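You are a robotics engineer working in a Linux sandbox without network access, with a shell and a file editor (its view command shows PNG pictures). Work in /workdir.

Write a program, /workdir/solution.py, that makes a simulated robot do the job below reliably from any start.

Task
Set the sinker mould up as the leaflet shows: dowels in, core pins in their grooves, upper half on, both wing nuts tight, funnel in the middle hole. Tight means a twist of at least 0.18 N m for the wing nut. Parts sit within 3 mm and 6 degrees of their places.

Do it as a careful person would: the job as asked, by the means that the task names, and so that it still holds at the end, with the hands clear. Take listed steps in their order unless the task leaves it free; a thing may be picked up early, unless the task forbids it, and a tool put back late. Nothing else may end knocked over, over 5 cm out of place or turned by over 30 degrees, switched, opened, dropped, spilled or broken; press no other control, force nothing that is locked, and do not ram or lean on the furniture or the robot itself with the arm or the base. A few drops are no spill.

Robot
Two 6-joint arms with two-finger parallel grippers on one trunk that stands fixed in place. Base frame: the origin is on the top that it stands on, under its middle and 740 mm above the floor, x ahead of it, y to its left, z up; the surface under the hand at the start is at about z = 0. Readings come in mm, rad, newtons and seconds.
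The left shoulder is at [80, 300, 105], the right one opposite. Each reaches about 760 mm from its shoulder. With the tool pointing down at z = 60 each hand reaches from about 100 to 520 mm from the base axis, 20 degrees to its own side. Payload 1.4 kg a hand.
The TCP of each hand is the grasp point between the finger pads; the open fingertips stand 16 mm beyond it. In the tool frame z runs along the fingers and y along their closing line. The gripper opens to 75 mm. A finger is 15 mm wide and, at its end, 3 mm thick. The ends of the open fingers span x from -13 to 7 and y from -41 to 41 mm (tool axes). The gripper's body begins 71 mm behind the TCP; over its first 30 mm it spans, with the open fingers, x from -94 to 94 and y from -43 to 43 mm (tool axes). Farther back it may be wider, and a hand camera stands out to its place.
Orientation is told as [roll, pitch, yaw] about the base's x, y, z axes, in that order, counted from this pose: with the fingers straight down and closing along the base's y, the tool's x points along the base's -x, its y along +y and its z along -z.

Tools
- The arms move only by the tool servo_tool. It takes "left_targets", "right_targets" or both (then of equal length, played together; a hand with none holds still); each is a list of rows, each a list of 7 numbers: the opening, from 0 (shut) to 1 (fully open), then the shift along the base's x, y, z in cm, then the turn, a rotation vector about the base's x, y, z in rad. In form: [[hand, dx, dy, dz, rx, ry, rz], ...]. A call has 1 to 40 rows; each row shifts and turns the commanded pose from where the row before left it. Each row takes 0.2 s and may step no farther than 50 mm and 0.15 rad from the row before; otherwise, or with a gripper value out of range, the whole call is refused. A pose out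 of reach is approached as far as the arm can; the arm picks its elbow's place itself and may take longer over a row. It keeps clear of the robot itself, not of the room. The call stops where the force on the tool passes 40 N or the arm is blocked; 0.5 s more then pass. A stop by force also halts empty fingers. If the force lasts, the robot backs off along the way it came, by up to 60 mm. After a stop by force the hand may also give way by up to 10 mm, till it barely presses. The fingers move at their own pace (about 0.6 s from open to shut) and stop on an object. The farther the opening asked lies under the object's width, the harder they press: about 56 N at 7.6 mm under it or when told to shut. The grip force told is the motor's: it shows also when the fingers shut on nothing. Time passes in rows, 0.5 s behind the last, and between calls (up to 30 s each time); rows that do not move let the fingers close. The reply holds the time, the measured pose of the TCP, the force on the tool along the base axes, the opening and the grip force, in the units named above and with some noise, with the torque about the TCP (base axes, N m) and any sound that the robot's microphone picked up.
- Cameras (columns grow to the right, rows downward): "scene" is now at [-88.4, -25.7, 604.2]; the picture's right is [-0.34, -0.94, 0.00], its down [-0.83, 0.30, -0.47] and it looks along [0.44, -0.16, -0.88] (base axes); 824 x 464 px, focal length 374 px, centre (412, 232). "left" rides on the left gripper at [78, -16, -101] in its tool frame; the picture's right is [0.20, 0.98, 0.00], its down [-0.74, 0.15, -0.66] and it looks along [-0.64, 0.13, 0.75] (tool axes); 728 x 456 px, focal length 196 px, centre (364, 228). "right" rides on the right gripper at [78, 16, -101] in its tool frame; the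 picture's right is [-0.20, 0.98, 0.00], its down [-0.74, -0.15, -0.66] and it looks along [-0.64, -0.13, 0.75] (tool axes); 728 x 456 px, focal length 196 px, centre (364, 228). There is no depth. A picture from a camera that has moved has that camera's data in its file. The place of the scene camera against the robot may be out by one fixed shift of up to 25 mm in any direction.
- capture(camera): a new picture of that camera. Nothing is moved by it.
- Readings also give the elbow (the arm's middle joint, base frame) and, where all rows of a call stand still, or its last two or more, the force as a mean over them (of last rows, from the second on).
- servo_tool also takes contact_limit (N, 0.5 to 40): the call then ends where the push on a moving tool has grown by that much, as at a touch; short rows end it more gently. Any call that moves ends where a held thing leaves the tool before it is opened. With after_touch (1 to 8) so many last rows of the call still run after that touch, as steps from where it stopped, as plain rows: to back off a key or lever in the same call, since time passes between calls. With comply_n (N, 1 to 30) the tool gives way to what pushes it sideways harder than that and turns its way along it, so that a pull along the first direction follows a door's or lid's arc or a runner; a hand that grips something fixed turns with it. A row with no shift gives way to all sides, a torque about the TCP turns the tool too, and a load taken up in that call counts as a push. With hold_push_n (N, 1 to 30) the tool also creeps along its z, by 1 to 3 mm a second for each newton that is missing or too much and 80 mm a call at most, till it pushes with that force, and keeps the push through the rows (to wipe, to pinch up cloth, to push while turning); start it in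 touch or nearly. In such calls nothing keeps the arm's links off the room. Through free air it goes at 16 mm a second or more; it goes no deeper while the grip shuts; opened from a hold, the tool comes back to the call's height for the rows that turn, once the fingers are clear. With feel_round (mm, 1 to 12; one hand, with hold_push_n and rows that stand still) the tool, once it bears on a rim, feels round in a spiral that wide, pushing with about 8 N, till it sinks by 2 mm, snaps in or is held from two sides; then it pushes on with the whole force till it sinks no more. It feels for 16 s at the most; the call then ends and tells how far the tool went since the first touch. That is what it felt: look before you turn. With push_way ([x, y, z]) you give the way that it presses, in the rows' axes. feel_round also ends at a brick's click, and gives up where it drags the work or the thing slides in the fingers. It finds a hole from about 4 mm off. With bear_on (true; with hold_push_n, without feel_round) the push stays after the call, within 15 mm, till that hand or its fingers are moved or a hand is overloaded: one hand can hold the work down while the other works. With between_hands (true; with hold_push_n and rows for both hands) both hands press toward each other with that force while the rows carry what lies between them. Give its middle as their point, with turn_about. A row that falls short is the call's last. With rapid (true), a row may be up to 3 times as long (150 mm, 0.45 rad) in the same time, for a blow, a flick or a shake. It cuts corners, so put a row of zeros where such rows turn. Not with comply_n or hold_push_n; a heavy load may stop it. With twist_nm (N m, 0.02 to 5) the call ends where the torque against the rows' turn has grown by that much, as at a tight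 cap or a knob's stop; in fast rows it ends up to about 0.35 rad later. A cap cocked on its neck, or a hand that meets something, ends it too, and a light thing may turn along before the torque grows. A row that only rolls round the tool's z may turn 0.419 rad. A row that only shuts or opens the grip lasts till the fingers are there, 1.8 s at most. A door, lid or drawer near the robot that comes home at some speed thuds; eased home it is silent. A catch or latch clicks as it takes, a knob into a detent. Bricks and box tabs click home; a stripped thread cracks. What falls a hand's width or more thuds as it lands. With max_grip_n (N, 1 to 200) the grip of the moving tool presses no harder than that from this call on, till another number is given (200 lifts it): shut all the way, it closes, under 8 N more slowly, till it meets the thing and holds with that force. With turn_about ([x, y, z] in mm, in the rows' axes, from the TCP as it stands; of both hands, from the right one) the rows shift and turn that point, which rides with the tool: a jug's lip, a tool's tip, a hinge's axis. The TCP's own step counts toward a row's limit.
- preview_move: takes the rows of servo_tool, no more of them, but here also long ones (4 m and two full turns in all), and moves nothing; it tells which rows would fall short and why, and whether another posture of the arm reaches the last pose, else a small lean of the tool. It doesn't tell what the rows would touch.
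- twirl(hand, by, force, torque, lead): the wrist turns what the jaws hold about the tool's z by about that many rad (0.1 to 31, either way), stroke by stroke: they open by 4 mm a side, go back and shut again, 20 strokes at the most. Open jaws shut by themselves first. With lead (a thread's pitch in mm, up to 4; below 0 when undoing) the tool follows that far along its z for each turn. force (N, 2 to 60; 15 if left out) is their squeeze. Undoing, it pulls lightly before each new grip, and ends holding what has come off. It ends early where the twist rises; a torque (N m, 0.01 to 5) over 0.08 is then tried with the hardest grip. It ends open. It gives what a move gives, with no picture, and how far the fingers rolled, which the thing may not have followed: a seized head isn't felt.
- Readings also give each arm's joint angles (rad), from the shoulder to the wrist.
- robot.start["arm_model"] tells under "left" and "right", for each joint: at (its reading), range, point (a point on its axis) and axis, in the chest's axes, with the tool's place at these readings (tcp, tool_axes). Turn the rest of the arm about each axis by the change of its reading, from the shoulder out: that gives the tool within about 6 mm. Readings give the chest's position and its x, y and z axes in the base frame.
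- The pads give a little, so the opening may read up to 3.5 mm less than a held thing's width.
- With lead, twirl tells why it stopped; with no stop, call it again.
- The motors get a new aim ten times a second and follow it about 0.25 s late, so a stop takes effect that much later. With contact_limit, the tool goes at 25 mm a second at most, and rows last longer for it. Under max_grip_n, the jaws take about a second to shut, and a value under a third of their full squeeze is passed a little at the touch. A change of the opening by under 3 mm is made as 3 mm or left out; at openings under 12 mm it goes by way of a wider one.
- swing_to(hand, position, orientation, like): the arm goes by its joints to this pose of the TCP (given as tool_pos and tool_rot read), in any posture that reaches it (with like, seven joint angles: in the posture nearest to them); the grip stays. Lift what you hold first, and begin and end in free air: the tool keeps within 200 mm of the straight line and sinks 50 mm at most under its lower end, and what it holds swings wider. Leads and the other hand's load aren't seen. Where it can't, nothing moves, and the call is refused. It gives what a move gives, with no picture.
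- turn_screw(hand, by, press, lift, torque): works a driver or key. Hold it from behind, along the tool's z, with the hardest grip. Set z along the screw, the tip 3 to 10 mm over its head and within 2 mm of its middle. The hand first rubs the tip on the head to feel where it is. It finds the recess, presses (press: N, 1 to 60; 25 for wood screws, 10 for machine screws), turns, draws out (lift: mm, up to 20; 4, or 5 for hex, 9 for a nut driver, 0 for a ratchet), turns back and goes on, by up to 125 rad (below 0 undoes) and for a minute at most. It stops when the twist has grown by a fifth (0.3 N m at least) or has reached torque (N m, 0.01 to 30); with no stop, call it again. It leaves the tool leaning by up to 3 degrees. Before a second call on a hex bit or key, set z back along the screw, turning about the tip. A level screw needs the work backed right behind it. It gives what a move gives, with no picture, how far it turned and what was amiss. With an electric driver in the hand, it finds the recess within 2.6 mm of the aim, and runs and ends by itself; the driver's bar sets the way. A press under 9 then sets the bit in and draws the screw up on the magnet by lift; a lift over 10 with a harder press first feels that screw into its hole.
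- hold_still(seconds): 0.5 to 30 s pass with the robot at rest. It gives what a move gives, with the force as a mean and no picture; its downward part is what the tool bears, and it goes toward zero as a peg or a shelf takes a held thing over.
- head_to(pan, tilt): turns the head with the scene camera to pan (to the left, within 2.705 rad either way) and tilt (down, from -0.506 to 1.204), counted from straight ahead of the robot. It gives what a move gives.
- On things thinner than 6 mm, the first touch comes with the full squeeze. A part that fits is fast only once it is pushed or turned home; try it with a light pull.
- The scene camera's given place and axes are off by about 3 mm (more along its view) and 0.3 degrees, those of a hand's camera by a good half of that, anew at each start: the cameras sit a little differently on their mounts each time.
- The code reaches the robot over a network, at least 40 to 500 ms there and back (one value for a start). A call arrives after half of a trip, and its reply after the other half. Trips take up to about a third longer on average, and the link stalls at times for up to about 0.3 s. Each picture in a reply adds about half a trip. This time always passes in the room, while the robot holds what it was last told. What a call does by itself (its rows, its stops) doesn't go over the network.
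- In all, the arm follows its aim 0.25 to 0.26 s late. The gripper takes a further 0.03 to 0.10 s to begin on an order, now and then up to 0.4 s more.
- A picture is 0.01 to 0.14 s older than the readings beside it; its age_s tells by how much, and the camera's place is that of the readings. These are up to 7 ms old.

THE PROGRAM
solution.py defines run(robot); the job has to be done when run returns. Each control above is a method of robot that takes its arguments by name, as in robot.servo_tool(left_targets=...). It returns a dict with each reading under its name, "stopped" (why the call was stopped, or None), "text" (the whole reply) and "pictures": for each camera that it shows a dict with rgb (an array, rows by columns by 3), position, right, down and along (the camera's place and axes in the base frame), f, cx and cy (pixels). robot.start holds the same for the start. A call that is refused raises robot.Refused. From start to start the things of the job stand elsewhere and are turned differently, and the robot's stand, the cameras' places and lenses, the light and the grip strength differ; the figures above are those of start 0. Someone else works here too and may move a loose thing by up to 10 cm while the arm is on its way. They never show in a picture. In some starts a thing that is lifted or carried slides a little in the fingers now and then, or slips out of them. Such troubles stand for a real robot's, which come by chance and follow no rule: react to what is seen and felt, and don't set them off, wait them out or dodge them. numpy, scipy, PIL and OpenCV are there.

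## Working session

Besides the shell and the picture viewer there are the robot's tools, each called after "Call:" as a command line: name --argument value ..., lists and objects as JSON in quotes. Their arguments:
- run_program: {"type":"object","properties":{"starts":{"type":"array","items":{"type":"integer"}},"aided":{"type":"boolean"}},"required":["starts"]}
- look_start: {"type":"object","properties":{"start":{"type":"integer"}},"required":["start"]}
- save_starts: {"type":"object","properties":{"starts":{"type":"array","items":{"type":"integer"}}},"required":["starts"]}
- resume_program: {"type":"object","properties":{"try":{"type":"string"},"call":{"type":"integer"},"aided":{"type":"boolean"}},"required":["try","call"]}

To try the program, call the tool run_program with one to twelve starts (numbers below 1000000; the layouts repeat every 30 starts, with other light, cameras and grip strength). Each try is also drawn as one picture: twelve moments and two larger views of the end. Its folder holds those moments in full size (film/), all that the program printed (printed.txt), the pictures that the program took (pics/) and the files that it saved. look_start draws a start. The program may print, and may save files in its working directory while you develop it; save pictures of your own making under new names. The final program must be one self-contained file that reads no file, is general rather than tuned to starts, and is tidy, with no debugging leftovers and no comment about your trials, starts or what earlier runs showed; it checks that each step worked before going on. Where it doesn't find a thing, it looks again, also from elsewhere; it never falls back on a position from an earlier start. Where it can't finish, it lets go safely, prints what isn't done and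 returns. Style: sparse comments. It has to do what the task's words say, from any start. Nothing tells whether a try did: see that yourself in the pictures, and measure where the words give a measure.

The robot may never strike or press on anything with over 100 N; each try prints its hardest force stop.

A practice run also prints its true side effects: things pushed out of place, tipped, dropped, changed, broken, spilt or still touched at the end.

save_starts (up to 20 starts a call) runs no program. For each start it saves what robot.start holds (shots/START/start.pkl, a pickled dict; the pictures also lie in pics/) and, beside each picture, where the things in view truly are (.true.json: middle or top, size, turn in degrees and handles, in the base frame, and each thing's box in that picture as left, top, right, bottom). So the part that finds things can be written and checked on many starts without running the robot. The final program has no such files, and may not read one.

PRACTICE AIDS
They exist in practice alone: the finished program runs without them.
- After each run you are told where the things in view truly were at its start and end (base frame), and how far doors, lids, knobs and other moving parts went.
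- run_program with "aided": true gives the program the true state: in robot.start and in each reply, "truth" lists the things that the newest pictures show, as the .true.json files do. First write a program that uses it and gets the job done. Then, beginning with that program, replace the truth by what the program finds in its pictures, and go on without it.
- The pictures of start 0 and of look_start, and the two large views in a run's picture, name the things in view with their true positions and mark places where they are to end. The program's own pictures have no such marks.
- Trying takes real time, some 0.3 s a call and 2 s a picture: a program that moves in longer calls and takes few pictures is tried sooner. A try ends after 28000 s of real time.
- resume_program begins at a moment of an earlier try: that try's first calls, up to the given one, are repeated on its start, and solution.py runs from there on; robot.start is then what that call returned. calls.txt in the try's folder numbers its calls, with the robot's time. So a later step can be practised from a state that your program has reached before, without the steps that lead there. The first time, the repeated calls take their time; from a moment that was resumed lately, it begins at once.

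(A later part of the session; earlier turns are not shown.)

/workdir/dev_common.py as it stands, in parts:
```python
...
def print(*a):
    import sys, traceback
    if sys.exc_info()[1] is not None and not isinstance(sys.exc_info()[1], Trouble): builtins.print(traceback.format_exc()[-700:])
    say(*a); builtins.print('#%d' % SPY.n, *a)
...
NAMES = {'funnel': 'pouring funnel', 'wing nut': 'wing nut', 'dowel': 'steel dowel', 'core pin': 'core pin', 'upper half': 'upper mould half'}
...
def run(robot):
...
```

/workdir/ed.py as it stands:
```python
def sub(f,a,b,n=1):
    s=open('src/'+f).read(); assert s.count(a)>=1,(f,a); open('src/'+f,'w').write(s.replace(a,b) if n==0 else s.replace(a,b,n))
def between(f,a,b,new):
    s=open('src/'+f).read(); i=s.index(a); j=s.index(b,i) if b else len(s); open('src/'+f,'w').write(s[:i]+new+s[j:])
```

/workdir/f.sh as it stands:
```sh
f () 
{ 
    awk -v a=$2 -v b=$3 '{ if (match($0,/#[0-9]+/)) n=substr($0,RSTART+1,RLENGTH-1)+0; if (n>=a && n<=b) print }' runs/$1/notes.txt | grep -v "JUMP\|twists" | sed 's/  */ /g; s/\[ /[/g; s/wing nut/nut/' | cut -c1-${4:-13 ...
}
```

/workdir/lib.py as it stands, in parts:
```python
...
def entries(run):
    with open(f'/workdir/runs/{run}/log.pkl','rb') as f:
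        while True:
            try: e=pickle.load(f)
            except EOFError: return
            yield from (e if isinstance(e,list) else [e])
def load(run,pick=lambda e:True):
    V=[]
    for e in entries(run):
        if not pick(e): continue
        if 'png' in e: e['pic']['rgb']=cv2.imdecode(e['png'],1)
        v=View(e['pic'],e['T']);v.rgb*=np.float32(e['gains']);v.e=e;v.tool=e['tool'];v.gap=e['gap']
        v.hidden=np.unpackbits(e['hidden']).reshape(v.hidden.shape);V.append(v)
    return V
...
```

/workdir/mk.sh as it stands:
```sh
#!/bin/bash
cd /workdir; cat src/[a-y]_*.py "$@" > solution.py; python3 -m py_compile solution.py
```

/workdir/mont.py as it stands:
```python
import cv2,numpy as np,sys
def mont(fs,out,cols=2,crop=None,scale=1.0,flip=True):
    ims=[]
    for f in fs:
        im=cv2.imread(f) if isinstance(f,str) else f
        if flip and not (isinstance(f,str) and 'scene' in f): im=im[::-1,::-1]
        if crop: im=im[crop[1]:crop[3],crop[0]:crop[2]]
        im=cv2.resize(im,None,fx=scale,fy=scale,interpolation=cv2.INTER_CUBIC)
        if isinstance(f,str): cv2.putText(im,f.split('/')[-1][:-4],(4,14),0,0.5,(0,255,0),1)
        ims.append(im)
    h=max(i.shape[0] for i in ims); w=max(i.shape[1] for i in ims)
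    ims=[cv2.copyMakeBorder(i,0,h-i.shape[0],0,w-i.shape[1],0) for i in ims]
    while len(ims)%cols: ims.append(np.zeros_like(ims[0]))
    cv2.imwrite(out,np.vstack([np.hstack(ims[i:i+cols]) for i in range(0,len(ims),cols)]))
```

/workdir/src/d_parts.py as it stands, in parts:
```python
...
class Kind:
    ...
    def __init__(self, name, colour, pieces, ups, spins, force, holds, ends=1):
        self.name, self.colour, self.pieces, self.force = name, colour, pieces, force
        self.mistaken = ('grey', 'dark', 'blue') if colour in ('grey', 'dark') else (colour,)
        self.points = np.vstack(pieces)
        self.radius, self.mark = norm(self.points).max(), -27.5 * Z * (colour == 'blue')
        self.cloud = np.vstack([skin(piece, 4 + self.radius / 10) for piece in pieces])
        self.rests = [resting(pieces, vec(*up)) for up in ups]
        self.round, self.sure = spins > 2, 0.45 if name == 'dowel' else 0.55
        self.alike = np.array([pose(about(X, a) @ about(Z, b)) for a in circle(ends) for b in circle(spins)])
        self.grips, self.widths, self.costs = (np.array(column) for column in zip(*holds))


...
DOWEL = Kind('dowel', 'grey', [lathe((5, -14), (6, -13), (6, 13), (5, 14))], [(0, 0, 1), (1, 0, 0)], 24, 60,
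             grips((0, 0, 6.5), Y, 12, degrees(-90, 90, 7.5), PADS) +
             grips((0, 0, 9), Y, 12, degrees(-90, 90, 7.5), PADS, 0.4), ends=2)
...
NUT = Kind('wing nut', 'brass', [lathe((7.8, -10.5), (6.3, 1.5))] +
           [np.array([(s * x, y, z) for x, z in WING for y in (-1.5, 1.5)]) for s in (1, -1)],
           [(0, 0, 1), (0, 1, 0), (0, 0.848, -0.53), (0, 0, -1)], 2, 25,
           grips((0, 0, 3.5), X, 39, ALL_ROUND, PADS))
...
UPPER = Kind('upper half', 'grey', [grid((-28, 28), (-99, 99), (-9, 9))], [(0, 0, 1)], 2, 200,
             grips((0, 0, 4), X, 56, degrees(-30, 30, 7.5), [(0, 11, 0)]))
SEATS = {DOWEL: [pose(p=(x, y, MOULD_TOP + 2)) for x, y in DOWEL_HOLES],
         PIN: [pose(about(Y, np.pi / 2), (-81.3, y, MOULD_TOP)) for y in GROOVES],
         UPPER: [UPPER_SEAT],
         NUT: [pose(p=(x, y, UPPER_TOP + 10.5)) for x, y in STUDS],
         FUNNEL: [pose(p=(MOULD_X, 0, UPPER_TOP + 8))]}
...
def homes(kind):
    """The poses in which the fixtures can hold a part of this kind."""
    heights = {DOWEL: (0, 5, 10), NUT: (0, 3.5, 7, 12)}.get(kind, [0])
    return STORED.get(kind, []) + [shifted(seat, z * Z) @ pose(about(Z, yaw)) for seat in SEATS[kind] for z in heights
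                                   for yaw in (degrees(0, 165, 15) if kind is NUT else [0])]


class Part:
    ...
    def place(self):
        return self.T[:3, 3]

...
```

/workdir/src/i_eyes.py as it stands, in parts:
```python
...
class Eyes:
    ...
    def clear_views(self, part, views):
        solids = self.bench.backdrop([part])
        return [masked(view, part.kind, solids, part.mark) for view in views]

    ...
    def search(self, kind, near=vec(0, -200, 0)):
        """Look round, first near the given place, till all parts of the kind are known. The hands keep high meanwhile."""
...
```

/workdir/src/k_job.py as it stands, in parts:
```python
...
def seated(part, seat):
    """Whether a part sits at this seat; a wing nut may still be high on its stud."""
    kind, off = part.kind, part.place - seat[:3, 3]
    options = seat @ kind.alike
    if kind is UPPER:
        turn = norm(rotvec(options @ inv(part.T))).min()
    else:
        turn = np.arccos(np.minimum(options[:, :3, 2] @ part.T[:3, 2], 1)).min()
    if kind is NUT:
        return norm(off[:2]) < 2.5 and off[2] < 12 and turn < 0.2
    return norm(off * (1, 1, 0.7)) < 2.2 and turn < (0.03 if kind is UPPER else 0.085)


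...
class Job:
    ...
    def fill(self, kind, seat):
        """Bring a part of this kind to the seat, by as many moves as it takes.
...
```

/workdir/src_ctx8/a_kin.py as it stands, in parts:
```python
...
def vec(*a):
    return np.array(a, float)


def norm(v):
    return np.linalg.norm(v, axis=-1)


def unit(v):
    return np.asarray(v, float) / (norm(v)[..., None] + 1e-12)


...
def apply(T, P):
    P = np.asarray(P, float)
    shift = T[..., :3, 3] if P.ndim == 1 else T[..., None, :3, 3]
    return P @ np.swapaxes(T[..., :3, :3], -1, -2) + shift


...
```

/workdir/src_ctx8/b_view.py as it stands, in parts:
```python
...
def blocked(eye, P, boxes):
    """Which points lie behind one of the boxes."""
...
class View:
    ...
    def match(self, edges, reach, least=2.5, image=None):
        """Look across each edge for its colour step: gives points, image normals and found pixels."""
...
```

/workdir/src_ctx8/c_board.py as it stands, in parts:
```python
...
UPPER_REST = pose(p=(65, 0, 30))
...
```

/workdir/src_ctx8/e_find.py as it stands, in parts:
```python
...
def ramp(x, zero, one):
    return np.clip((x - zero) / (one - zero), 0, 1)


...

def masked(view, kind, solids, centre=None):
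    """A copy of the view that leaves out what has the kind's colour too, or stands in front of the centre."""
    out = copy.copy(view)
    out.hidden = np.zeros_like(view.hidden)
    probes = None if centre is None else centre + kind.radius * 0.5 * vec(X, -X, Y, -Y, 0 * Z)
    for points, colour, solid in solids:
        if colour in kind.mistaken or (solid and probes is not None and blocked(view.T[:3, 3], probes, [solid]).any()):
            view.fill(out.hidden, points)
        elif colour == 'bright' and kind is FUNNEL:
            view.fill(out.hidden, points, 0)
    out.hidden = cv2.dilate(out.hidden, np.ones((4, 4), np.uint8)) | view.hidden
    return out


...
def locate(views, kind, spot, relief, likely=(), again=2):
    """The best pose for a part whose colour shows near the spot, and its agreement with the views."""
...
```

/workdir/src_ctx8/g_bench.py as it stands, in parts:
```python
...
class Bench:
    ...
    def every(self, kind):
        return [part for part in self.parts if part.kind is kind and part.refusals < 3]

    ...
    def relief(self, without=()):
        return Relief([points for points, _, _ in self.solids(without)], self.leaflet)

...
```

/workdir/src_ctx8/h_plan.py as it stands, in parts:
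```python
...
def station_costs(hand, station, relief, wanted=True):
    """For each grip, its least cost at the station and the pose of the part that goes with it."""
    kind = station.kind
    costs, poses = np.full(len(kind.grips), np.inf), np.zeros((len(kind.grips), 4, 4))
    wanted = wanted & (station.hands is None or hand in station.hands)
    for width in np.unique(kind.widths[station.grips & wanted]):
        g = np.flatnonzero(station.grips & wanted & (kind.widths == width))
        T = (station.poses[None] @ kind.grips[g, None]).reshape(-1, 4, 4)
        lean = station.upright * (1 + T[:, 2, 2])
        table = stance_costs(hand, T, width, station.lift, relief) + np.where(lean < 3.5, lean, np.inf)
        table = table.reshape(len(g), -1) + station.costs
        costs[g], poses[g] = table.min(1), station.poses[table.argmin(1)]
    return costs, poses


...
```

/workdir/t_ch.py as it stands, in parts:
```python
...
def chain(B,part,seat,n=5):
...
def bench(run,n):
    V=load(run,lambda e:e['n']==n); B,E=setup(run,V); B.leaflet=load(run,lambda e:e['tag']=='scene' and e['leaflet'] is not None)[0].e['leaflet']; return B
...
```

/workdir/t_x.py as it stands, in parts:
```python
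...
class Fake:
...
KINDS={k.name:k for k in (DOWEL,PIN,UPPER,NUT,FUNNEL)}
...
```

View /workdir/pics/m.png

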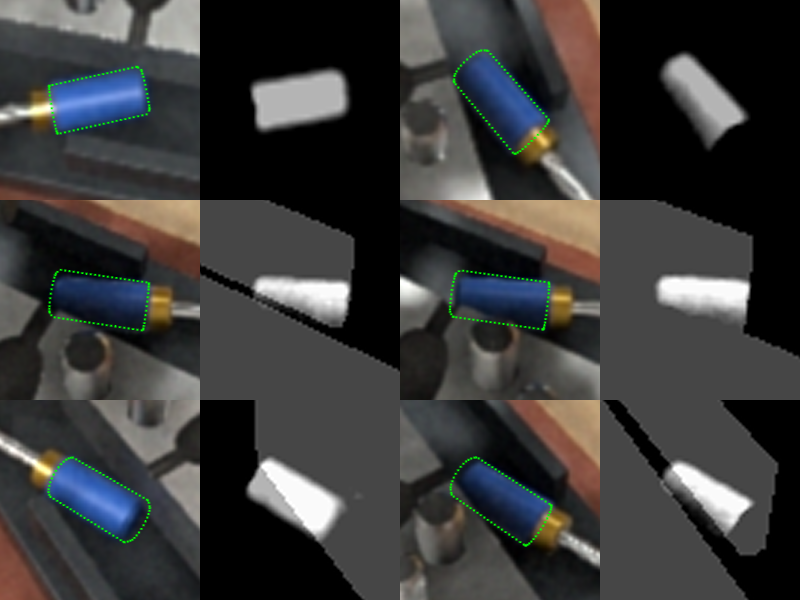

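```bash
cd /workdir && cat > /tmp/e3.py <<'EOF'
from ed import *
sub('e_find.py', '''def masked(view, kind, solids, centre=None):''', '''def in_front(points, eye, centre):
    """The part of a convex solid that lies no deeper in the view than a small thing at the centre."""
    depth = (points - centre) @ unit(centre - eye) - 5
    a, b = np.nonzero((depth[:, None] < 0) & (depth > 0))
    return np.vstack([points[depth < 0], points[a] + (points[b] - points[a]) * (depth[a] / (depth[a] - depth[b]))[:, None]])


def masked(view, kind, solids, centre=None):''')
sub('e_find.py', '''        if colour in kind.mistaken or (solid and probes is not None and blocked(view.T[:3, 3], probes, [solid]).any()):
            view.fill(out.hidden, points)
''', '''        if colour in kind.mistaken:
            view.fill(out.hidden, points)
        elif solid and probes is not None and blocked(view.T[:3, 3], probes, [solid]).any():
            view.fill(out.hidden, in_front(points, view.T[:3, 3], centre))
''')
sub('d_parts.py', "{DOWEL: (0, 5, 10), NUT: (0, 3.5, 7, 12)}", "{DOWEL: (0, 5, 10), UPPER: (0, 8, 16, 24, 32), NUT: (0, 3.5, 7, 12)}")
EOF
cat > t_reg.py <<'EOF'
from t_ch import *
import re,pickle,sys
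from multiprocessing import Pool
def one(run):
    L=open(f'runs/{run}/notes.txt').read().split('\n'); ex=[]
    for a,b in zip(L,L[1:]):
        m,k=(re.match(r'#(\d+) examine (.*?) (\d\.\d\d) \[(.*?)\]',l) for l in (a,b))
        if m and k and m.group(2)==k.group(2) and float(k.group(3))>0.5: ex.append((int(m.group(1)),int(k.group(1)),k.group(2),vec(*map(float,k.group(4).split()))))
    ns={n for e in ex for n in e[:2]}; V={v.e['n']:v for v in load(run,lambda e:e['n'] in ns and 'parts' in e)}
    B=Bench(Fake(int(run.split('start')[1]))); E=Eyes(B); out=[]
    for a,b,name,P in ex:
        kind=KINDS[name]; B.parts=[Part(KINDS[k],T) for k,T in V[b].e['parts']]
        part=min([p for p in B.every(kind) if p.T is not None],key=lambda p:norm(p.place-P))
        sc,T=locate(E.clear_views(part,[V[a],V[b]]),kind,apply(part.T,kind.mark),B.relief([part]),[part.T])
        tr=[t for t in V[b].e['truth'] if t['name']==NAMES[name]]
        if tr and T is not None: out.append((run,b,name,sc,norm(T[:3,3]-min(tr,key=lambda t:norm(t['centre']-P))['centre'])))
    return out
cv2.setNumThreads(1)
R=sum(Pool(4).map(one,['036_start140','036_start128','036_start131','036_start137','037_start173','037_start162']),[])
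pickle.dump(R,open(sys.argv[1],'wb'))
for name in KINDS:
    r=np.array([x[3:] for x in R if x[2]==name]); print(name,len(r),np.percentile(r[:,0],[0,10,50]),np.percentile(r[:,1],[50,90,100]))
EOF
nproc; time python3 t_reg.py /tmp/old.pkl; python3 /tmp/e3.py; python3 t_reg.py /tmp/new.pkl; python3 t_173.py; python3 - <<'EOF'
import pickle
a,b=(pickle.load(open(f'/tmp/{n}.pkl','rb')) for n in ('old','new'))
for x,y in zip(a,b):
    if abs(x[3]-y[3])>0.06 or abs(x[4]-y[4])>0.5: print(x[:3],'%.2f %.2f | %.1f %.1f'%(x[3],y[3],x[4],y[4]))
EOF
```

```text
2
dowel 40 [0.37 0.68 0.75] [0.65 1.12 1.8 ]
core pin 112 [0.51 0.58 0.72] [ 1.23  5.43 33.77]
upper half 13 [0.86 0.89 1.03] [0.41 0.99 1.92]
wing nut 81 [0.71 0.79 0.82] [0.54 1.14 1.4 ]
funnel 14 [0.39 0.4  0.71] [0.87 1.69 2.39]
dowel 40 [0.37 0.68 0.75] [0.65 1.12 1.8 ]
core pin 112 [0.51 0.59 0.72] [ 1.23  5.43 33.77]
upper half 13 [0.86 0.89 1.03] [0.41 0.99 1.92]
wing nut 81 [0.71 0.79 0.82] [0.54 1.14 1.4 ]
funnel 14 [0.39 0.4  0.71] [0.87 1.69 2.39]
(215, 217) core pin 0.61 [-0.96 -0.64 -0.83] 93.0 90 t0.3
(221, 225) core pin 0.53 [-0.66 -1.93 -0.82] 93.0 90 t0.2
(366, 368) core pin 0.59 [-0.12 -1.88 -0.82] 93.0 90 t0.2
('037_start173', 717, 'core pin') 0.52 0.66 | 1.6 1.4
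('037_start173', 868, 'core pin') 0.52 0.66 | 1.5 1.3
('037_start173', 1162, 'core pin') 0.53 0.66 | 1.4 1.4
real	0m58.258s
user	1m48.735s
sys	0m3.008s
```

```bash
cd /workdir && cat > /tmp/e4.py <<'EOF'
from ed import *
sub('d_parts.py', "0.45 if name == 'dowel' else 0.55", "0.45 if name in ('dowel', 'core pin') else 0.55")
sub('k_job.py', '''    if kind is NUT:
        return norm(off[:2]) < 2.5''', '''    if seat is UPPER_REST:
        return norm(off) < 10 and turn < 0.1
    if kind is NUT:
        return norm(off[:2]) < 2.5''')
EOF
python3 /tmp/e4.py; cat > t_ns.py <<'EOF'
import glob,re,collections,sys
S=collections.defaultdict(list)
for f in sorted(sum((glob.glob('runs/%s*/notes.txt'%p) for p in sys.argv[1:]),[])):
    for blk in open(f).read().split('PLAN ')[1:]:
        m=re.match(r'wing nut (\S+) (\w+) (\S+) (\S+) y(\S+) p(\S+) r(\S+) ->.* p(\S+) r\S+ (\w+)',blk)
        if not m: continue
        blk=blk.split('examine')[0]
        t=re.search(r'refresh wing nut \S+ \[.*?\] t(\d+)',blk)
        if not t: continue
        t=int(t.group(1)); rolls=re.findall(r'roll (\S+)',blk)
        res='miss' if 'does not get' in blk else 'closed' if 'closed to' in blk else 'slip' if 'left the tool' in blk or 'slipped' in blk else 'lost' if 'Setback' in blk else 'ok'
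        key=('pinch' if m.group(3)!='39' else 'lying' if 70<t<110 else 'up' if t<20 else 'other', '' if m.group(3)!='39' or not 70<t<110 else round(int(m.group(6))/15)*15, 'rolled' if rolls and abs(int(rolls[0]))>8 and m.group(3)=='39' and t>20 else '')
        S[key].append(res)
for k in sorted(S,key=str): print(k,dict(collections.Counter(S[k])))
EOF
python3 t_ns.py 034 035 036 037
```

```text
('lying', -15, '') {'ok': 2}
('lying', -15, 'rolled') {'ok': 9, 'slip': 1}
('lying', -30, '') {'ok': 2}
('lying', -30, 'rolled') {'ok': 9}
('lying', 0, '') {'ok': 6}
('lying', 0, 'rolled') {'ok': 8, 'slip': 1, 'lost': 1}
('lying', 15, 'rolled') {'ok': 4, 'closed': 1, 'miss': 2}
('lying', 30, '') {'lost': 1, 'ok': 1}
('lying', 30, 'rolled') {'ok': 13, 'miss': 2, 'slip': 1, 'closed': 1}
('lying', 45, '') {'lost': 2}
('lying', 45, 'rolled') {'miss': 3, 'ok': 1, 'closed': 3}
('other', '', '') {'ok': 1}
('pinch', '', '') {'ok': 17, 'closed': 2, 'slip': 1}
('up', '', '') {'ok': 49}
```

```bash
cd /workdir && cat > /tmp/e5.py <<'EOF'
from ed import *
sub('h_plan.py', '''        table = table.reshape(len(g), -1) + station.costs
''', '''        if kind is NUT and abs(station.rest[2, 2]) < 0.3:
            # Leaning toward the camera, the pads cover too little of the low wing tips.
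            table += 10 * ramp(-T[:, 2, 0], 0.2, 0.7) ** 2
        table = table.reshape(len(g), -1) + station.costs
''')
EOF
python3 /tmp/e5.py; cat > t_45.py <<'EOF'
from t_ch import *
import re,glob
for f in sorted(glob.glob('runs/03[4-7]*/notes.txt')):
    L=[l for l in open(f).read().split('\n') if 'JUMP' not in l]
    for a,b in zip(L,L[1:]):
        if re.match(r'PLAN wing nut \S+ \w+ 39 \S+ y\S+ p(45|44|37|38) ',b):
            n=int(re.match(r'#(\d+)',a).group(1)); run=f.split('/')[1]
            B=bench(run,n); P=vec(*map(float,re.search(r'\[(.*?)\]',a).group(1).split()))
            part=min([p for p in B.every(NUT) if p.T is not None],key=lambda p:norm(p.place-P))
            seat=SEATS[NUT][int(any(p.place[2]>70 and p is not part for p in B.every(NUT)))]
            print(run,n,b[14:],'\n  ',chain(B,part,seat))
EOF
time python3 t_45.py
```

```text
034_start72 373 11.5 right 39 78,-137,30 y89 p37 r0 -> 80,-135,37 y-89 p-32 r0 False 
   12.4 r39 80,-135,33 y-90 p-22 r0 > 90,-138,36 y90 p47 r0 t19 (3s)
   5.1 r39 90,-130,35 y90 p0 r0 > -60,-85,105 y135 p0 r0 t0 (0s)
034_start79 575 14.8 right 39 128,-240,29 y59 p45 r0 -> -57,28,94 y-59 p-24 r0 False 
   17.4 r39 133,-236,31 y60 p7 r0 > 59,-243,31 y90 p7 r0 t89 (2s)
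   13.2 r39 59,-248,30 y-90 p-37 r0 > -64,24,89 y60 p52 r0 t0 (2s)
   5.1 l39 -60,32,91 y60 p0 r0 > -60,85,105 y-149 p0 r0 t0 (0s)
034_start79 602 17.3 right 39 129,-240,29 y60 p45 r0 -> -57,28,94 y-59 p-24 r0 False 
   17.4 r39 131,-235,31 y60 p7 r0 > 59,-243,31 y90 p7 r0 t89 (2s)
   13.2 r39 59,-248,30 y-90 p-37 r0 > -64,24,89 y60 p52 r0 t0 (3s)
   5.1 l39 -60,32,91 y60 p0 r0 > -60,85,105 y-149 p0 r0 t0 (0s)
034_start86 382 12.3 left 39 -202,-40,16 y-86 p37 r0 -> -57,-27,94 y60 p-32 r0 False 
   14.1 r39 -200,-44,17 y90 p-7 r0 > -63,-38,90 y60 p62 r0 t19 (3s)
   5.7 l39 -60,-32,91 y60 p0 r0 > -60,-85,105 y60 p0 r0 t0 (0s)
034_start87 327 13.5 right 39 133,-73,30 y-29 p37 r0 -> 70,-247,35 y-89 p-42 r0 False 
   14.4 r39 136,-71,31 y149 p-30 r0 > 30,-106,36 y90 p39 r0 t19 (3s)
   5.0 r39 30,-100,35 y90 p0 r0 > -60,-85,105 y150 p0 r0 t0 (0s)
035_start106 525 15.1 right 39 115,-134,29 y42 p45 r0 -> 43,94,36 y-59 p-35 r0 False 
   17.4 r39 122,-131,31 y43 p7 r0 > 51,-102,31 y120 p7 r0 t89 (2s)
   12.7 r39 52,-105,31 y-60 p-22 r0 > -63,25,92 y60 p47 r0 t19 (2s)
   5.1 l39 -60,32,91 y60 p0 r0 > -60,85,105 y-149 p0 r0 t0 (0s)
035_start106 533 17.6 right 39 116,-134,29 y43 p45 r0 -> 43,94,36 y-59 p-35 r0 False 
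   17.4 r39 120,-129,31 y42 p7 r0 > 51,-102,31 y120 p7 r0 t89 (2s)
   12.7 r39 52,-105,31 y-60 p-22 r0 > -63,25,92 y60 p47 r0 t19 (3s)
   5.1 l39 -60,32,91 y60 p0 r0 > -60,85,105 y-149 p0 r0 t0 (0s)
035_start106 572 14.1 left 39 -194,66,16 y-114 p37 r0 -> -12,344,23 y120 p-32 r0 False 
   13.0 r39 -198,53,17 y59 p-7 r0 > -64,24,90 y60 p62 r0 t19 (3s)
   5.1 l39 -60,32,91 y60 p0 r0 > -60,85,105 y-149 p0 r0 t0 (0s)
035_start110 376 11.8 left 39 -209,-20,16 y-91 p37 r0 -> -57,-27,93 y60 p-32 r0 False 
   14.3 r39 -211,-24,17 y90 p-7 r0 > -63,-38,90 y60 p62 r0 t19 (3s)
   5.4 l39 -60,-32,91 y60 p0 r0 > -60,-85,105 y60 p0 r0 t0 (0s)
035_start113 291 11.9 right 39 19,-220,30 y-2 p37 r0 -> 70,-247,35 y-89 p-42 r0 False 
   14.3 r39 19,-218,31 y-6 p22 r0 > 70,-245,39 y-89 p-47 r0 t19 (2s)
   5.3 r39 70,-240,35 y90 p0 r0 > -60,-85,105 y150 p0 r0 t0 (0s)
035_start114 321 13.6 right 39 128,-166,30 y48 p37 r0 -> 87,-344,23 y-119 p-32 r0 False 
   17.0 r39 131,-166,31 y48 p30 r0 > -56,-37,92 y-59 p-39 r0 t19 (2s)
   5.1 r39 -60,-32,91 y-59 p0 r0 > -60,-85,105 y150 p0 r0 t0 (0s)
035_start115 334 14.6 right 39 130,-55,30 y64 p37 r0 -> 70,-247,35 y-89 p-42 r0 False 
   16.0 r39 131,-59,31 y65 p22 r0 > 60,-245,39 y-89 p-47 r0 t19 (2s)
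   5.8 r39 60,-240,35 y90 p0 r0 > -60,-85,105 y-59 p0 r0 t0 (0s)
035_start115 402 14.0 right 39 -64,-38,87 y61 p37 r0 -> 70,-247,35 y-89 p-42 r0 False 
   15.4 r39 -63,-40,88 y60 p22 r0 > 60,-245,39 y-89 p-47 r0 t19 (3s)
   5.8 r39 60,-240,35 y90 p0 r0 > -60,-85,105 y-59 p0 r0 t0 (0s)
035_start95 390 12.4 right 39 -199,-67,16 y92 p37 r0 -> -57,-36,94 y-59 p-32 r0 False 
   13.5 l39 -199,-62,17 y-90 p-7 r0 > -64,-24,90 y-59 p62 r0 t19 (3s)
   5.2 r39 -60,-32,91 y-59 p0 r0 > -60,-85,105 y150 p0 r0 t0 (0s)
035_start98 326 14.7 right 39 -16,-215,29 y-15 p45 r0 -> 27,-236,38 y120 p-24 r0 False 
   16.1 r39 -16,-215,31 y-15 p22 r0 > 30,-245,39 y-89 p-47 r0 t19 (3s)
   6.2 r39 30,-240,35 y90 p0 r0 > -60,-85,105 y150 p0 r0 t0 (0s)
036_start128 325 14.7 right 39 -16,-215,29 y-15 p45 r0 -> 27,-236,38 y120 p-24 r0 False 
   16.1 r39 -16,-215,31 y-15 p22 r0 > 30,-245,39 y-89 p-47 r0 t19 (3s)
   6.2 r39 30,-240,35 y90 p0 r0 > -60,-85,105 y150 p0 r0 t0 (0s)
036_start131 324 13.2 right 39 -50,-303,16 y-19 p37 r0 -> -57,-36,94 y-59 p-32 r0 False 
   15.7 r39 -51,-303,17 y-19 p22 r0 > 30,-245,39 y-89 p-47 r0 t19 (2s)
   6.2 r39 30,-240,35 y90 p0 r0 > -60,-85,105 y150 p0 r0 t0 (0s)
036_start134 559 11.7 left 39 44,104,30 y-117 p37 r0 -> 49,247,35 y90 p-42 r0 False 
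   11.8 l39 43,104,31 y60 p-22 r0 > 39,107,35 y-89 p47 r0 t19 (2s)
   5.0 l39 40,100,35 y-89 p0 r0 > -60,85,105 y-134 p0 r0 t0 (0s)
036_start140 368 11.3 left 39 84,127,30 y-95 p37 r0 -> 79,125,37 y90 p-32 r0 False 
   12.3 l39 82,125,31 y90 p-22 r0 > 79,127,35 y-89 p47 r0 t19 (3s)
   6.0 l39 80,120,35 y-89 p0 r0 > -60,-85,105 y60 p0 r0 t0 (0s)
036_start140 614 12.4 right 39 21,-242,29 y29 p45 r0 -> -175,-189,24 y0 p-24 r0 False 
   13.6 r39 25,-242,30 y30 p14 r0 > -66,31,91 y-179 p-55 r0 t19 (2s)
   4.8 l39 -60,32,91 y0 p0 r0 > -60,85,105 y-104 p0 r0 t0 (0s)
036_start140 636 12.1 right 39 15,-240,29 y7 p45 r0 -> -175,-189,24 y0 p-24 r0 False 
   13.5 r39 24,-240,30 y28 p14 r0 > -66,31,91 y-179 p-55 r0 t19 (2s)
   4.8 l39 -60,32,91 y0 p0 r0 > -60,85,105 y-104 p0 r0 t0 (0s)
036_start140 718 11.1 left 39 74,128,29 y-57 p45 r0 -> 80,115,38 y-89 p-24 r0 False 
   13.8 l39 75,127,30 y-59 p22 r0 > -60,37,94 y90 p-47 r0 t19 (2s)
   4.8 l39 -60,32,91 y-89 p0 r0 > -60,85,105 y-104 p0 r0 t0 (0s)
037_start162 432 11.3 right 39 98,-117,30 y87 p37 r0 -> 97,-105,37 y120 p-32 r0 False 
   12.0 r39 99,-115,31 y-89 p-22 r0 > 70,-107,35 y90 p47 r0 t19 (3s)
   5.0 r39 70,-100,35 y90 p0 r0 > -60,-85,105 y135 p0 r0 t0 (0s)
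real	2m4.021s
user	2m2.601s
sys	0m1.742s
```

```bash
cd /workdir && grep -h "^PLAN wing" runs/0[23]*/notes.txt | grep -E "\-> .* p(5[0-9]|6[0-9]) " | head; ./mk.sh dev_common.py
```

```text
PLAN wing nut 15.2 right 39 128,-242,30 y84 p-14 r0 -> -63,26,91 y60 p55 r0 False
PLAN wing nut 13.4 right 39 -5,-167,30 y-35 p-14 r0 -> 56,-245,35 y60 p55 r0 False
PLAN wing nut 16.8 right 39 104,-303,16 y-57 p-14 r0 -> 66,-245,35 y60 p55 r0 False
PLAN wing nut 16.6 left 39 -196,-67,17 y-113 p-7 r0 -> -60,39,91 y-89 p62 r0 False
PLAN wing nut 12.2 right 39 69,-234,30 y90 p-14 r0 -> 70,-246,35 y90 p55 r0 False
PLAN wing nut 12.5 right 39 34,-244,30 y-59 p-14 r0 -> -65,-35,91 y30 p55 r0 False
PLAN wing nut 14.3 right 39 37,-293,17 y90 p-7 r0 -> -64,24,89 y60 p62 r0 False
PLAN wing nut 15.7 right 39 128,-241,30 y84 p-14 r0 -> -63,26,91 y60 p55 r0 False
PLAN wing nut 16.3 left 39 -169,-124,17 y-166 p-7 r0 -> -63,-25,92 y-59 p62 r0 False
PLAN wing nut 15.2 left 39 -212,-53,17 y-117 p-7 r0 -> -63,-25,90 y-59 p62 r0 False
```

Call:
run_program --starts '[170,176,166,169,185,196,204]' --aided true

```text
start 170: the program ran to its end; ended at 1883 s after 970 calls; force stops 0; side effects: none; picture: runs/038_start170/film.png
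truly, at the start (base frame, mm): core pin middle [267.0, 310.0, 28.0], turned -90.0 degrees; core pin middle [267.0, 260.0, 28.0], turned -90.0 degrees; core pin middle [382.0, 310.0, 28.0], turned -90.0 degrees; core pin middle [382.0, 260.0, 28.0], turned -90.0 degrees; steel dowel middle [330.0, -216.0, 14.0], turned -179.0 degrees; steel dowel middle [385.0, -203.0, 14.0], turned -140.0 degrees; upper mould half middle [405.0, 100.0, 30.0], turned -90.0 degrees; pouring funnel middle [450.0, -47.0, 33.0], turned 135.0 degrees; wing nut middle [175.0, -107.0, 8.0], turned -139.0 degrees; wing nut middle [266.0, -183.0, 8.0], turned -165.0 degrees; casting board middle [340.0, 100.0, 14.0], turned -90.0 degrees; sinker mould middle [266.0, 100.0, 49.0], turned -90.0 degrees; mould leaflet middle [626.0, 4.0, 133.0], turned -92.0 degrees
truly, at the end (base frame, mm): core pin middle [259.0, 117.0, 52.0], turned -91.0 degrees; core pin middle [259.0, 51.0, 52.0], turned -90.0 degrees; core pin middle [258.0, 150.0, 52.0], turned -90.0 degrees; core pin middle [258.0, 84.0, 52.0], turned -91.0 degrees; steel dowel middle [296.0, 32.0, 54.0], turned -163.0 degrees; steel dowel middle [264.0, 168.0, 54.0], turned 43.0 degrees; upper mould half middle [280.0, 101.0, 61.0], turned -90.0 degrees; pouring funnel middle [279.0, 101.0, 78.0], turned 137.0 degrees; wing nut middle [280.0, 15.0, 81.0], turned 102.0 degrees; wing nut middle [280.0, 185.0, 81.0], turned -46.0 degrees; sinker mould middle [266.0, 100.0, 49.0], turned -90.0 degrees
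#352 Setback: the wing nut slipped out of the fingers.
#367 Setback: the fingers closed to 0 mm on the wing nut.
#382 Setback: the fingers closed to 0 mm on the wing nut.
#400 Setback: the fingers closed to 1 mm on the wing nut.
#970 The mould is set up.

start 176: the program ran to its end; ended at 1517 s after 829 calls; force stops 0; side effects: none; picture: runs/038_start176/film.png
truly, at the start (base frame, mm): core pin middle [267.0, 310.0, 28.0], turned -90.0 degrees; core pin middle [267.0, 260.0, 28.0], turned -90.0 degrees; core pin middle [382.0, 310.0, 28.0], turned -90.0 degrees; core pin middle [382.0, 260.0, 28.0], turned -90.0 degrees; steel dowel middle [413.0, -148.0, 28.0], turned -156.0 degrees; steel dowel middle [464.0, -144.0, 28.0], turned -3.0 degrees; upper mould half middle [405.0, 100.0, 30.0], turned -90.0 degrees; pouring funnel middle [201.0, -81.0, 33.0], turned -74.0 degrees; wing nut middle [193.0, -145.0, 22.0], turned 20.0 degrees; wing nut middle [358.0, -204.0, 8.0], turned 90.0 degrees; casting board middle [340.0, 100.0, 14.0], turned -90.0 degrees; sinker mould middle [266.0, 100.0, 49.0], turned -90.0 degrees; mould leaflet middle [618.0, 57.0, 133.0], turned -93.0 degrees
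truly, at the end (base frame, mm): core pin middle [259.0, 117.0, 52.0], turned -90.0 degrees; core pin middle [259.0, 51.0, 52.0], turned -90.0 degrees; core pin middle [259.0, 150.0, 52.0], turned -90.0 degrees; core pin middle [258.0, 84.0, 52.0], turned -90.0 degrees; steel dowel middle [296.0, 32.0, 54.0], turned -146.0 degrees; steel dowel middle [264.0, 168.0, 54.0], turned 79.0 degrees; upper mould half middle [280.0, 101.0, 61.0], turned -90.0 degrees; pouring funnel middle [280.0, 100.0, 78.0], turned -39.0 degrees; wing nut middle [280.0, 15.0, 81.0], turned -69.0 degrees; wing nut middle [280.0, 185.0, 81.0], turned -50.0 degrees; sinker mould middle [266.0, 100.0, 49.0], turned -90.0 degrees
#350 Setback: the wing nut was not where it had been.
#829 The mould is set up.

start 166: the program ran to its end; ended at 1756 s after 1037 calls; force stops 0; side effects: none; picture: runs/038_start166/film.png
truly, at the start (base frame, mm): core pin middle [267.0, 210.0, 28.0], turned -90.0 degrees; core pin middle [267.0, 160.0, 28.0], turned -90.0 degrees; core pin middle [382.0, 210.0, 28.0], turned -90.0 degrees; core pin middle [382.0, 160.0, 28.0], turned -90.0 degrees; steel dowel middle [467.0, -212.0, 28.0], turned -19.0 degrees; steel dowel middle [170.0, -204.0, 14.0], turned 160.0 degrees; upper mould half middle [405.0, 0.0, 30.0], turned -90.0 degrees; pouring funnel middle [268.0, -295.0, 19.0], turned -71.0 degrees; wing nut middle [464.0, -129.0, 22.0], turned -47.0 degrees; wing nut middle [176.0, -123.0, 8.0], turned -77.0 degrees; mould leaflet middle [609.0, -57.0, 133.0], turned -89.0 degrees; casting board middle [340.0, 0.0, 14.0], turned -90.0 degrees; sinker mould middle [266.0, 0.0, 49.0], turned -90.0 degrees
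truly, at the end (base frame, mm): core pin middle [259.0, 17.0, 52.0], turned -89.0 degrees; core pin middle [260.0, -49.0, 52.0], turned -90.0 degrees; core pin middle [259.0, 50.0, 52.0], turned -89.0 degrees; core pin middle [259.0, -16.0, 52.0], turned -89.0 degrees; steel dowel middle [264.0, 69.0, 54.0], turned -24.0 degrees; steel dowel middle [297.0, -67.0, 54.0], turned -120.0 degrees; upper mould half middle [281.0, 1.0, 61.0], turned -90.0 degrees; pouring funnel middle [282.0, 2.0, 78.0], turned -92.0 degrees; wing nut middle [280.0, 85.0, 81.0], turned -106.0 degrees; wing nut middle [281.0, -85.0, 81.0], turned 33.0 degrees
#324 Setback: the hand does not get to the wing nut.
#1037 The mould is set up.

start 169: the program ran to its end; ended at 1602 s after 956 calls; force stops 0; side effects: none; picture: runs/038_start169/film.png
truly, at the start (base frame, mm): core pin middle [267.0, 210.0, 28.0], turned -90.0 degrees; core pin middle [267.0, 160.0, 28.0], turned -90.0 degrees; core pin middle [382.0, 210.0, 28.0], turned -90.0 degrees; core pin middle [382.0, 160.0, 28.0], turned -90.0 degrees; steel dowel middle [164.0, -214.0, 14.0], turned -46.0 degrees; steel dowel middle [308.0, -148.0, 28.0], turned -16.0 degrees; upper mould half middle [405.0, 0.0, 30.0], turned -90.0 degrees; pouring funnel middle [359.0, -176.0, 33.0], turned 12.0 degrees; wing nut middle [404.0, -281.0, 9.0], turned -136.0 degrees; wing nut middle [475.0, -233.0, 22.0], turned -28.0 degrees; mould leaflet middle [629.0, 68.0, 133.0], turned -90.0 degrees; casting board middle [340.0, 0.0, 14.0], turned -90.0 degrees; sinker mould middle [266.0, 0.0, 49.0], turned -90.0 degrees
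truly, at the end (base frame, mm): core pin middle [259.0, 17.0, 52.0], turned -90.0 degrees; core pin middle [258.0, -49.0, 52.0], turned -90.0 degrees; core pin middle [259.0, 50.0, 52.0], turned -90.0 degrees; core pin middle [258.0, -16.0, 52.0], turned -90.0 degrees; steel dowel middle [264.0, 68.0, 54.0], turned 120.0 degrees; upper mould half middle [279.0, 1.0, 61.0], turned -90.0 degrees; pouring funnel middle [279.0, 1.0, 78.0], turned -12.0 degrees; wing nut middle [280.0, -85.0, 81.0], turned -149.0 degrees; wing nut middle [280.0, 85.0, 81.0], turned 121.0 degrees
#317 Setback: the wing nut is not where it was.
#325 Setback: the wing nut is not where it was.
#359 Setback: the wing nut is not where it was.
#367 Setback: the wing nut is not where it was.
#401 Setback: the wing nut is not where it was.
#409 Setback: the wing nut is not where it was.
#956 The mould is set up.

start 185: the program ran to its end; ended at 1199 s after 797 calls; force stops 0; side effects: none; picture: runs/038_start185/film.png
truly, at the start (base frame, mm): core pin middle [267.0, 210.0, 28.0], turned -90.0 degrees; core pin middle [267.0, 160.0, 28.0], turned -90.0 degrees; core pin middle [382.0, 210.0, 28.0], turned -90.0 degrees; core pin middle [382.0, 160.0, 28.0], turned -90.0 degrees; steel dowel middle [169.0, -234.0, 14.0], turned -50.0 degrees; steel dowel middle [467.0, -180.0, 28.0], turned -78.0 degrees; upper mould half middle [405.0, 0.0, 30.0], turned -90.0 degrees; pouring funnel middle [388.0, -246.0, 33.0], turned 14.0 degrees; wing nut middle [241.0, -258.0, 22.0], turned -20.0 degrees; wing nut middle [163.0, -133.0, 8.0], turned 56.0 degrees; casting board middle [340.0, 0.0, 14.0], turned -90.0 degrees; sinker mould middle [266.0, 0.0, 49.0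], turned -90.0 degrees; mould leaflet middle [613.0, -1.0, 133.0], turned -87.0 degrees
truly, at the end (base frame, mm): core pin middle [259.0, 16.0, 52.0], turned -90.0 degrees; core pin middle [259.0, -50.0, 52.0], turned -90.0 degrees; core pin middle [258.0, 50.0, 52.0], turned -90.0 degrees; core pin middle [258.0, -16.0, 52.0], turned -91.0 degrees; steel dowel middle [264.0, 68.0, 54.0], turned 119.0 degrees; upper mould half middle [280.0, -1.0, 61.0], turned -91.0 degrees; pouring funnel middle [280.0, 0.0, 78.0], turned 45.0 degrees; wing nut middle [280.0, 85.0, 81.0], turned 116.0 degrees; wing nut middle [280.0, -85.0, 81.0], turned -156.0 degrees
#797 The mould is set up.

start 196: the program ran to its end; ended at 1444 s after 845 calls; force stops 0; side effects: none; picture: runs/038_start196/film.png
truly, at the start (base frame, mm): core pin middle [267.0, 210.0, 28.0], turned -90.0 degrees; core pin middle [267.0, 160.0, 28.0], turned -90.0 degrees; core pin middle [382.0, 210.0, 28.0], turned -90.0 degrees; core pin middle [382.0, 160.0, 28.0], turned -90.0 degrees; steel dowel middle [467.0, -212.0, 28.0], turned -19.0 degrees; steel dowel middle [170.0, -204.0, 14.0], turned 160.0 degrees; upper mould half middle [405.0, 0.0, 30.0], turned -90.0 degrees; pouring funnel middle [268.0, -295.0, 19.0], turned -71.0 degrees; wing nut middle [464.0, -129.0, 22.0], turned -47.0 degrees; wing nut middle [176.0, -123.0, 8.0], turned -77.0 degrees; mould leaflet middle [609.0, -57.0, 133.0], turned -89.0 degrees; casting board middle [340.0, 0.0, 14.0], turned -90.0 degrees; sinker mould middle [266.0, 0.0, 49.0], turned -90.0 degrees
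truly, at the end (base frame, mm): core pin middle [259.0, 17.0, 52.0], turned -91.0 degrees; core pin middle [259.0, -50.0, 52.0], turned -90.0 degrees; core pin middle [259.0, 50.0, 52.0], turned -91.0 degrees; core pin middle [259.0, -16.0, 52.0], turned -90.0 degrees; steel dowel middle [264.0, 68.0, 54.0], turned -30.0 degrees; upper mould half middle [280.0, -1.0, 61.0], turned -91.0 degrees; pouring funnel middle [280.0, 0.0, 78.0], turned -63.0 degrees; wing nut middle [280.0, 85.0, 81.0], turned 122.0 degrees; wing nut middle [280.0, -85.0, 81.0], turned -150.0 degrees
#321 Setback: the hand does not get to the wing nut.
#845 The mould is set up.

start 204: the program ran to its end; ended at 1197 s after 791 calls; force stops 0; side effects: none; picture: runs/038_start204/film.png
truly, at the start (base frame, mm): core pin middle [267.0, 210.0, 28.0], turned -90.0 degrees; core pin middle [267.0, 160.0, 28.0], turned -90.0 degrees; core pin middle [382.0, 210.0, 28.0], turned -90.0 degrees; core pin middle [382.0, 160.0, 28.0], turned -90.0 degrees; steel dowel middle [183.0, -224.0, 14.0], turned -148.0 degrees; steel dowel middle [256.0, -308.0, 14.0], turned -114.0 degrees; upper mould half middle [405.0, 0.0, 30.0], turned -90.0 degrees; pouring funnel middle [343.0, -217.0, 33.0], turned -34.0 degrees; wing nut middle [476.0, -161.0, 22.0], turned -42.0 degrees; wing nut middle [409.0, -293.0, 8.0], turned -90.0 degrees; casting board middle [340.0, 0.0, 14.0], turned -90.0 degrees; sinker mould middle [266.0, 0.0, 49.0], turned -90.0 degrees; mould leaflet middle [620.0, 0.0, 133.0], turned -90.0 degrees
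truly, at the end (base frame, mm): core pin middle [259.0, 17.0, 52.0], turned -90.0 degrees; core pin middle [259.0, -49.0, 52.0], turned -90.0 degrees; core pin middle [258.0, 50.0, 52.0], turned -90.0 degrees; core pin middle [259.0, -16.0, 52.0], turned -91.0 degrees; steel dowel middle [264.0, 68.0, 54.0], turned -159.0 degrees; upper mould half middle [280.0, 1.0, 61.0], turned -91.0 degrees; pouring funnel middle [280.0, 1.0, 78.0], turned -4.0 degrees; wing nut middle [280.0, -85.0, 81.0], turned -160.0 degrees; wing nut middle [280.0, 85.0, 81.0], turned 118.0 degrees
#527 Setback: the fingers closed to 0 mm on the wing nut.
#791 The mould is set up.
```

```bash
cd /workdir && . ./f.sh; f 038_start169 311 425 140 | grep -v "at grip" | head -48; python3 - <<'EOF'
exec(open('lib.py').read())
last=None
for e in entries('038_start166'):
    t=[x for x in e['truth'] if x['name']=='sinker mould']
    if t:
        c=(tuple(t[0]['centre']),t[0]['yaw'])
        if c!=last: print(e['n'],c)
        last=c
EOF
```

```text
#313 examine nut 0.76 [-9.5 -339.7 7.8] t91 | err [0.5 0.3 -0.2] t90
#315 examine nut 0.81 [-9.5 -339.8 7.7] t91 | err [0.5 0.2 -0.3] t90
PLAN nut 13.4 right 39 -8,-333,17 y81 p-22 r0 -> -16,-343,21 y30 p47 r0 False
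#317 refresh nut 0.22 [-9.4 -339.7 7.3] t90 | err [0.6 0.3 -0.7] t90
Setback: the nut is not where it was.
#321 examine nut 0.82 [-9.3 -339.5 7.8] t90 | err [0.7 0.5 -0.2] t90
#323 examine nut 0.85 [-9.4 -339.4 7.8] t89 | err [0.6 0.6 -0.2] t90
PLAN nut 16.0 right 39 -8,-333,17 y82 p-22 r0 -> -16,-343,21 y30 p47 r0 False
#325 refresh nut 0.22 [-9.4 -339.4 7.5] t89 | err [0.6 0.6 -0.5] t90
Setback: the nut is not where it was.
#329 examine nut 0.83 [-9.1 -339.5 7.8] t90 | err [0.9 0.5 -0.2] t90
#331 examine nut 0.84 [-9.3 -339.3 7.7] t89 | err [0.7 0.7 -0.3] t90
PLAN nut 20.5 right 26.0 -2,-333,27 y89 p0 r0 -> -4,-333,29 y96 p0 r0 False
#333 refresh nut 0.86 [-9.1 -339.4 7.4] t88 | err [0.9 0.6 -0.6] t90
#340 shut 26 r [-0.5 0.6 -1.7 0. 0.4 0. ] F [0.1 0.2 0.3] M [-0.03 0.01 0.01] gap 25.5
#343 lifted nut 0.00 [-5.3 -339.8 22.6] t88 | err [3.7 1.2 -0.4] t90 [7.17 3.44 18.22]
#345 brought nut 0.00 [-9.8 -341.2 27.9] t89 | err [3.2 0.8 -0.1] t90
#350 laid r [-0.8 1.1 -1.1 -0.2 0. 0.2] F [0.1 -0.5 1.9] M [0.06 0.02 -0.02] gap 25.3
#351 laid nut 0.00 [-10.8 -338.5 8.3] t89 | err [3.2 1.5 0.3] t91
#355 examine nut 0.87 [-14.2 -340.5 7.8] t90 | err [-0.2 -0.5 -0.2] t90
#357 examine nut 0.84 [-14.2 -340.5 7.8] t90 | err [-0.2 -0.5 -0.2] t90
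PLAN nut 13.8 right 39 -14,-334,17 y92 p-22 r0 -> -16,-343,21 y30 p47 r0 False
#359 refresh nut 0.18 [-14.2 -340.4 7.6] t90 | err [-0.2 -0.4 -0.4] t90
Setback: the nut is not where it was.
#363 examine nut 0.84 [-13.6 -340.4 7.8] t88 | err [0.4 -0.4 -0.2] t90
#365 examine nut 0.85 [-14. -340.4 7.8] t90 | err [-0. -0.4 -0.2] t90
PLAN nut 16.0 right 39 -14,-334,17 y91 p-22 r0 -> -16,-343,21 y30 p47 r0 False
#367 refresh nut 0.20 [-14. -340.4 7.7] t89 | err [0. -0.4 -0.3] t90
Setback: the nut is not where it was.
#371 examine nut 0.83 [-13.9 -340.2 7.8] t88 | err [0.1 -0.2 -0.2] t90
#373 examine nut 0.85 [-14.2 -340.3 7.8] t90 | err [-0.2 -0.3 -0.2] t90
PLAN nut 20.0 right 14.0 -20,-344,25 y0 p0 r0 -> -16,-344,26 y-1 p0 r0 False
#375 refresh nut 0.78 [-14.2 -340.1 7.8] t90 | err [-0.2 -0.1 -0.2] t90
#382 shut 14 r [-0.3 -0.3 -1.5 0. 0.4 0.1] F [-0.5 0.2 0.6] M [0.02 -0.02 -0.02] gap 11.7
#385 lifted nut 0.00 [-12.7 -339.8 23.3] t90 | err [0.3 -0.8 -0.7] t90 [-7.53 4.31 17.28]
#387 brought nut 0.00 [-10.5 -339.5 26.9] t90 | err [0.5 -0.5 -1.1] t90
#392 laid r [0.1 -0.6 -0.4 -0. 0.2 -0. ] F [0.9 0.1 1.2] M [-0.02 0.02 -0.01] gap 11.7
#393 laid nut 0.00 [-10.2 -340.4 8.7] t90 | err [0.8 -0.4 -0.3] t90
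#397 examine nut 0.75 [-10.6 -340.2 7.8] t90 | err [0.4 -0.2 -0.2] t90
#399 examine nut 0.80 [-10.1 -340.5 7.7] t90 | err [0.9 -0.5 -0.3] t90
PLAN nut 13.5 right 39 -10,-334,17 y89 p-22 r0 -> -16,-343,21 y30 p47 r0 False
#401 refresh nut 0.15 [-10.1 -340.5 7.4] t90 | err [0.9 -0.5 -0.6] t90
Setback: the nut is not where it was.
#405 examine nut 0.85 [-10.1 -340.7 7.8] t90 | err [0.9 -0.7 -0.2] t90
#407 examine nut 0.85 [-10.6 -340.7 7.8] t90 | err [0.4 -0.7 -0.2] t90
PLAN nut 16.1 right 39 -10,-334,17 y87 p-22 r0 -> -16,-343,21 y30 p47 r0 False
#409 refresh nut 0.20 [-10.6 -340.6 7.7] t89 | err [0.4 -0.6 -0.3] t90
Setback: the nut is not where it was.
2 ((np.float64(-74.0), np.float64(0.0), np.float64(49.0)), -90.0)
329 ((np.float64(-73.0), np.float64(0.0), np.float64(49.0)), -90.0)
```

```bash
cd /workdir && . ./f.sh; f 038_start170 335 425 140 | head -48
```

```text
#336 examine upper half 0.96 [-60.4 0.6 61.5] t1 | err [-0.4 -0.4 0.5] t0
#339 examine nut 0.86 [-164.1 -207.7 7.8] t90 | err [0.9 -0.7 -0.2] t90
#341 examine nut 0.82 [-164.7 -206.8 7.8] t90 | err [0.3 0.2 -0.2] t90
PLAN nut 17.6 right 18.0 -166,-210,27 y0 p0 r0 -> 97,-343,28 y-10 p0 r0 False
#343 refresh nut 0.83 [-164.7 -206.9 8. ] t91 | err [0.3 0.1 -0. ] t90
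#349 at grip 9.1 miss [-0.3 -1.3 1.1] shift [0.4 -0.1 -0.7] roll -0
#350 shut 18 r [-5.6 0.1 0.8 0.5 1.5 0.6] F [-0.2 0.6 0.8] M [-0.08 -0.03 0.04] gap 12.5
 #352 servo_tool STOP stopped in row 2 (right hand): the held thing left the tool; the commanded pose is now the measured one []
Setback: the nut slipped out of the fingers.
#356 examine nut 0.76 [-166.6 -206. 7.8] t92 | err [0.4 0. -0.2] t90
#358 examine nut 0.80 [-166.6 -206. 7.8] t90 | err [0.4 0. -0.2] t90
PLAN nut 20.2 right 20.0 -185,-213,27 y29 p0 r0 -> 82,-349,29 y36 p0 r0 False
#360 refresh nut 0.80 [-166.6 -206. 7.8] t90 | err [0.4 0. -0.2] t90
#366 at grip 13.8 miss [-1.2 -0.6 0.3] shift [-0.2 -0.1 0.3] roll 16
#367 shut 20 r [-1.7 -1.4 -1. -0.3 0.2 0.4] F [0. -0.4 0. ] M [0.02 0.01 0.03] gap 0.0
Setback: the fingers closed to 0 mm on the nut.
#371 examine nut 0.81 [-163.5 -200.7 9. ] t88 | err [-0.5 -0.7 1. ] t90
#373 examine nut 0.79 [-163.2 -200.7 8.4] t92 | err [-0.2 -0.7 0.4] t90
PLAN nut 20.8 right 18.0 -175,-216,28 y60 p0 r0 -> 81,-348,28 y32 p0 r0 False
#375 refresh nut 0.73 [-163.1 -200.7 8.3] t92 | err [-0.1 -0.7 0.3] t90
#381 at grip 11.0 miss [-0.4 -0.8 -0.4] shift [-0.3 -0.1 -0.3] roll 16
#382 shut 18 r [0. -1.3 -0.9 -0.3 0.1 -0. ] F [-0.1 -0.3 0.2] M [0. 0.02 -0.02] gap 0.0
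Setback: the fingers closed to 0 mm on the nut.
#386 examine nut 0.58 [-163.3 -198. 9.4] t92 | err [-1.3 -4. 1.4] t90
#388 examine nut 0.65 [-161.4 -193.8 9.9] t120 | err [0.6 0.2 1.9] t90
#391 examine nut 0.60 [-164.1 -197.3 9.8] t92 | err [-2.1 -3.3 1.8] t90
PLAN nut 19.3 right 32.0 -166,-200,29 y105 p0 r0 -> 96,-341,28 y75 p0 r0 False
#393 refresh nut 0.63 [-164.2 -196.9 9.9] t92 | err [-2.2 -2.9 1.9] t90
#399 at grip 2.2 miss [0.3 -0.2 -0.5] shift [0.6 -0.4 -0.3] roll 12
#400 shut 32 r [1.9 -2. 3.5 -0.6 -0.7 -0. ] F [0.1 0.1 1.8] M [-0.02 0.04 0.01] gap 0.7
Setback: the fingers closed to 1 mm on the nut.
#404 examine nut 0.85 [-173.2 -193.7 6.8] t122 | err [-1.2 -0.7 -0.2] t122
#406 examine nut 0.82 [-172.4 -193.5 6.8] t122 | err [-0.4 -0.5 -0.2] t122
PLAN nut 21.6 left 40.0 -176,-194,18 y-165 p0 r0 -> -16,338,20 y-25 p0 r0 False
#409 refresh nut 0.87 [-172.2 -193.4 6.7] t121 | err [-0.2 -0.4 -0.3] t122
#415 at grip 5.6 miss [0.1 1.2 -0.7] shift [0.5 0.3 0.3] roll 0
#416 shut 40 l [-0. 0.8 -1.3 0.3 0.3 0. ] F [-0.2 -0.6 0.7] M [0.05 0.01 0. ] gap 38.3
#419 lifted nut 0.00 [-172. -193.3 20.3] t121 | err [0. 0.7 -0.7] t122 [3.7 0.01 11.37]
#421 brought nut 0.00 [-20.2 338.8 30.5] t122 | err [-1.2 0.8 0.5] t123
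```

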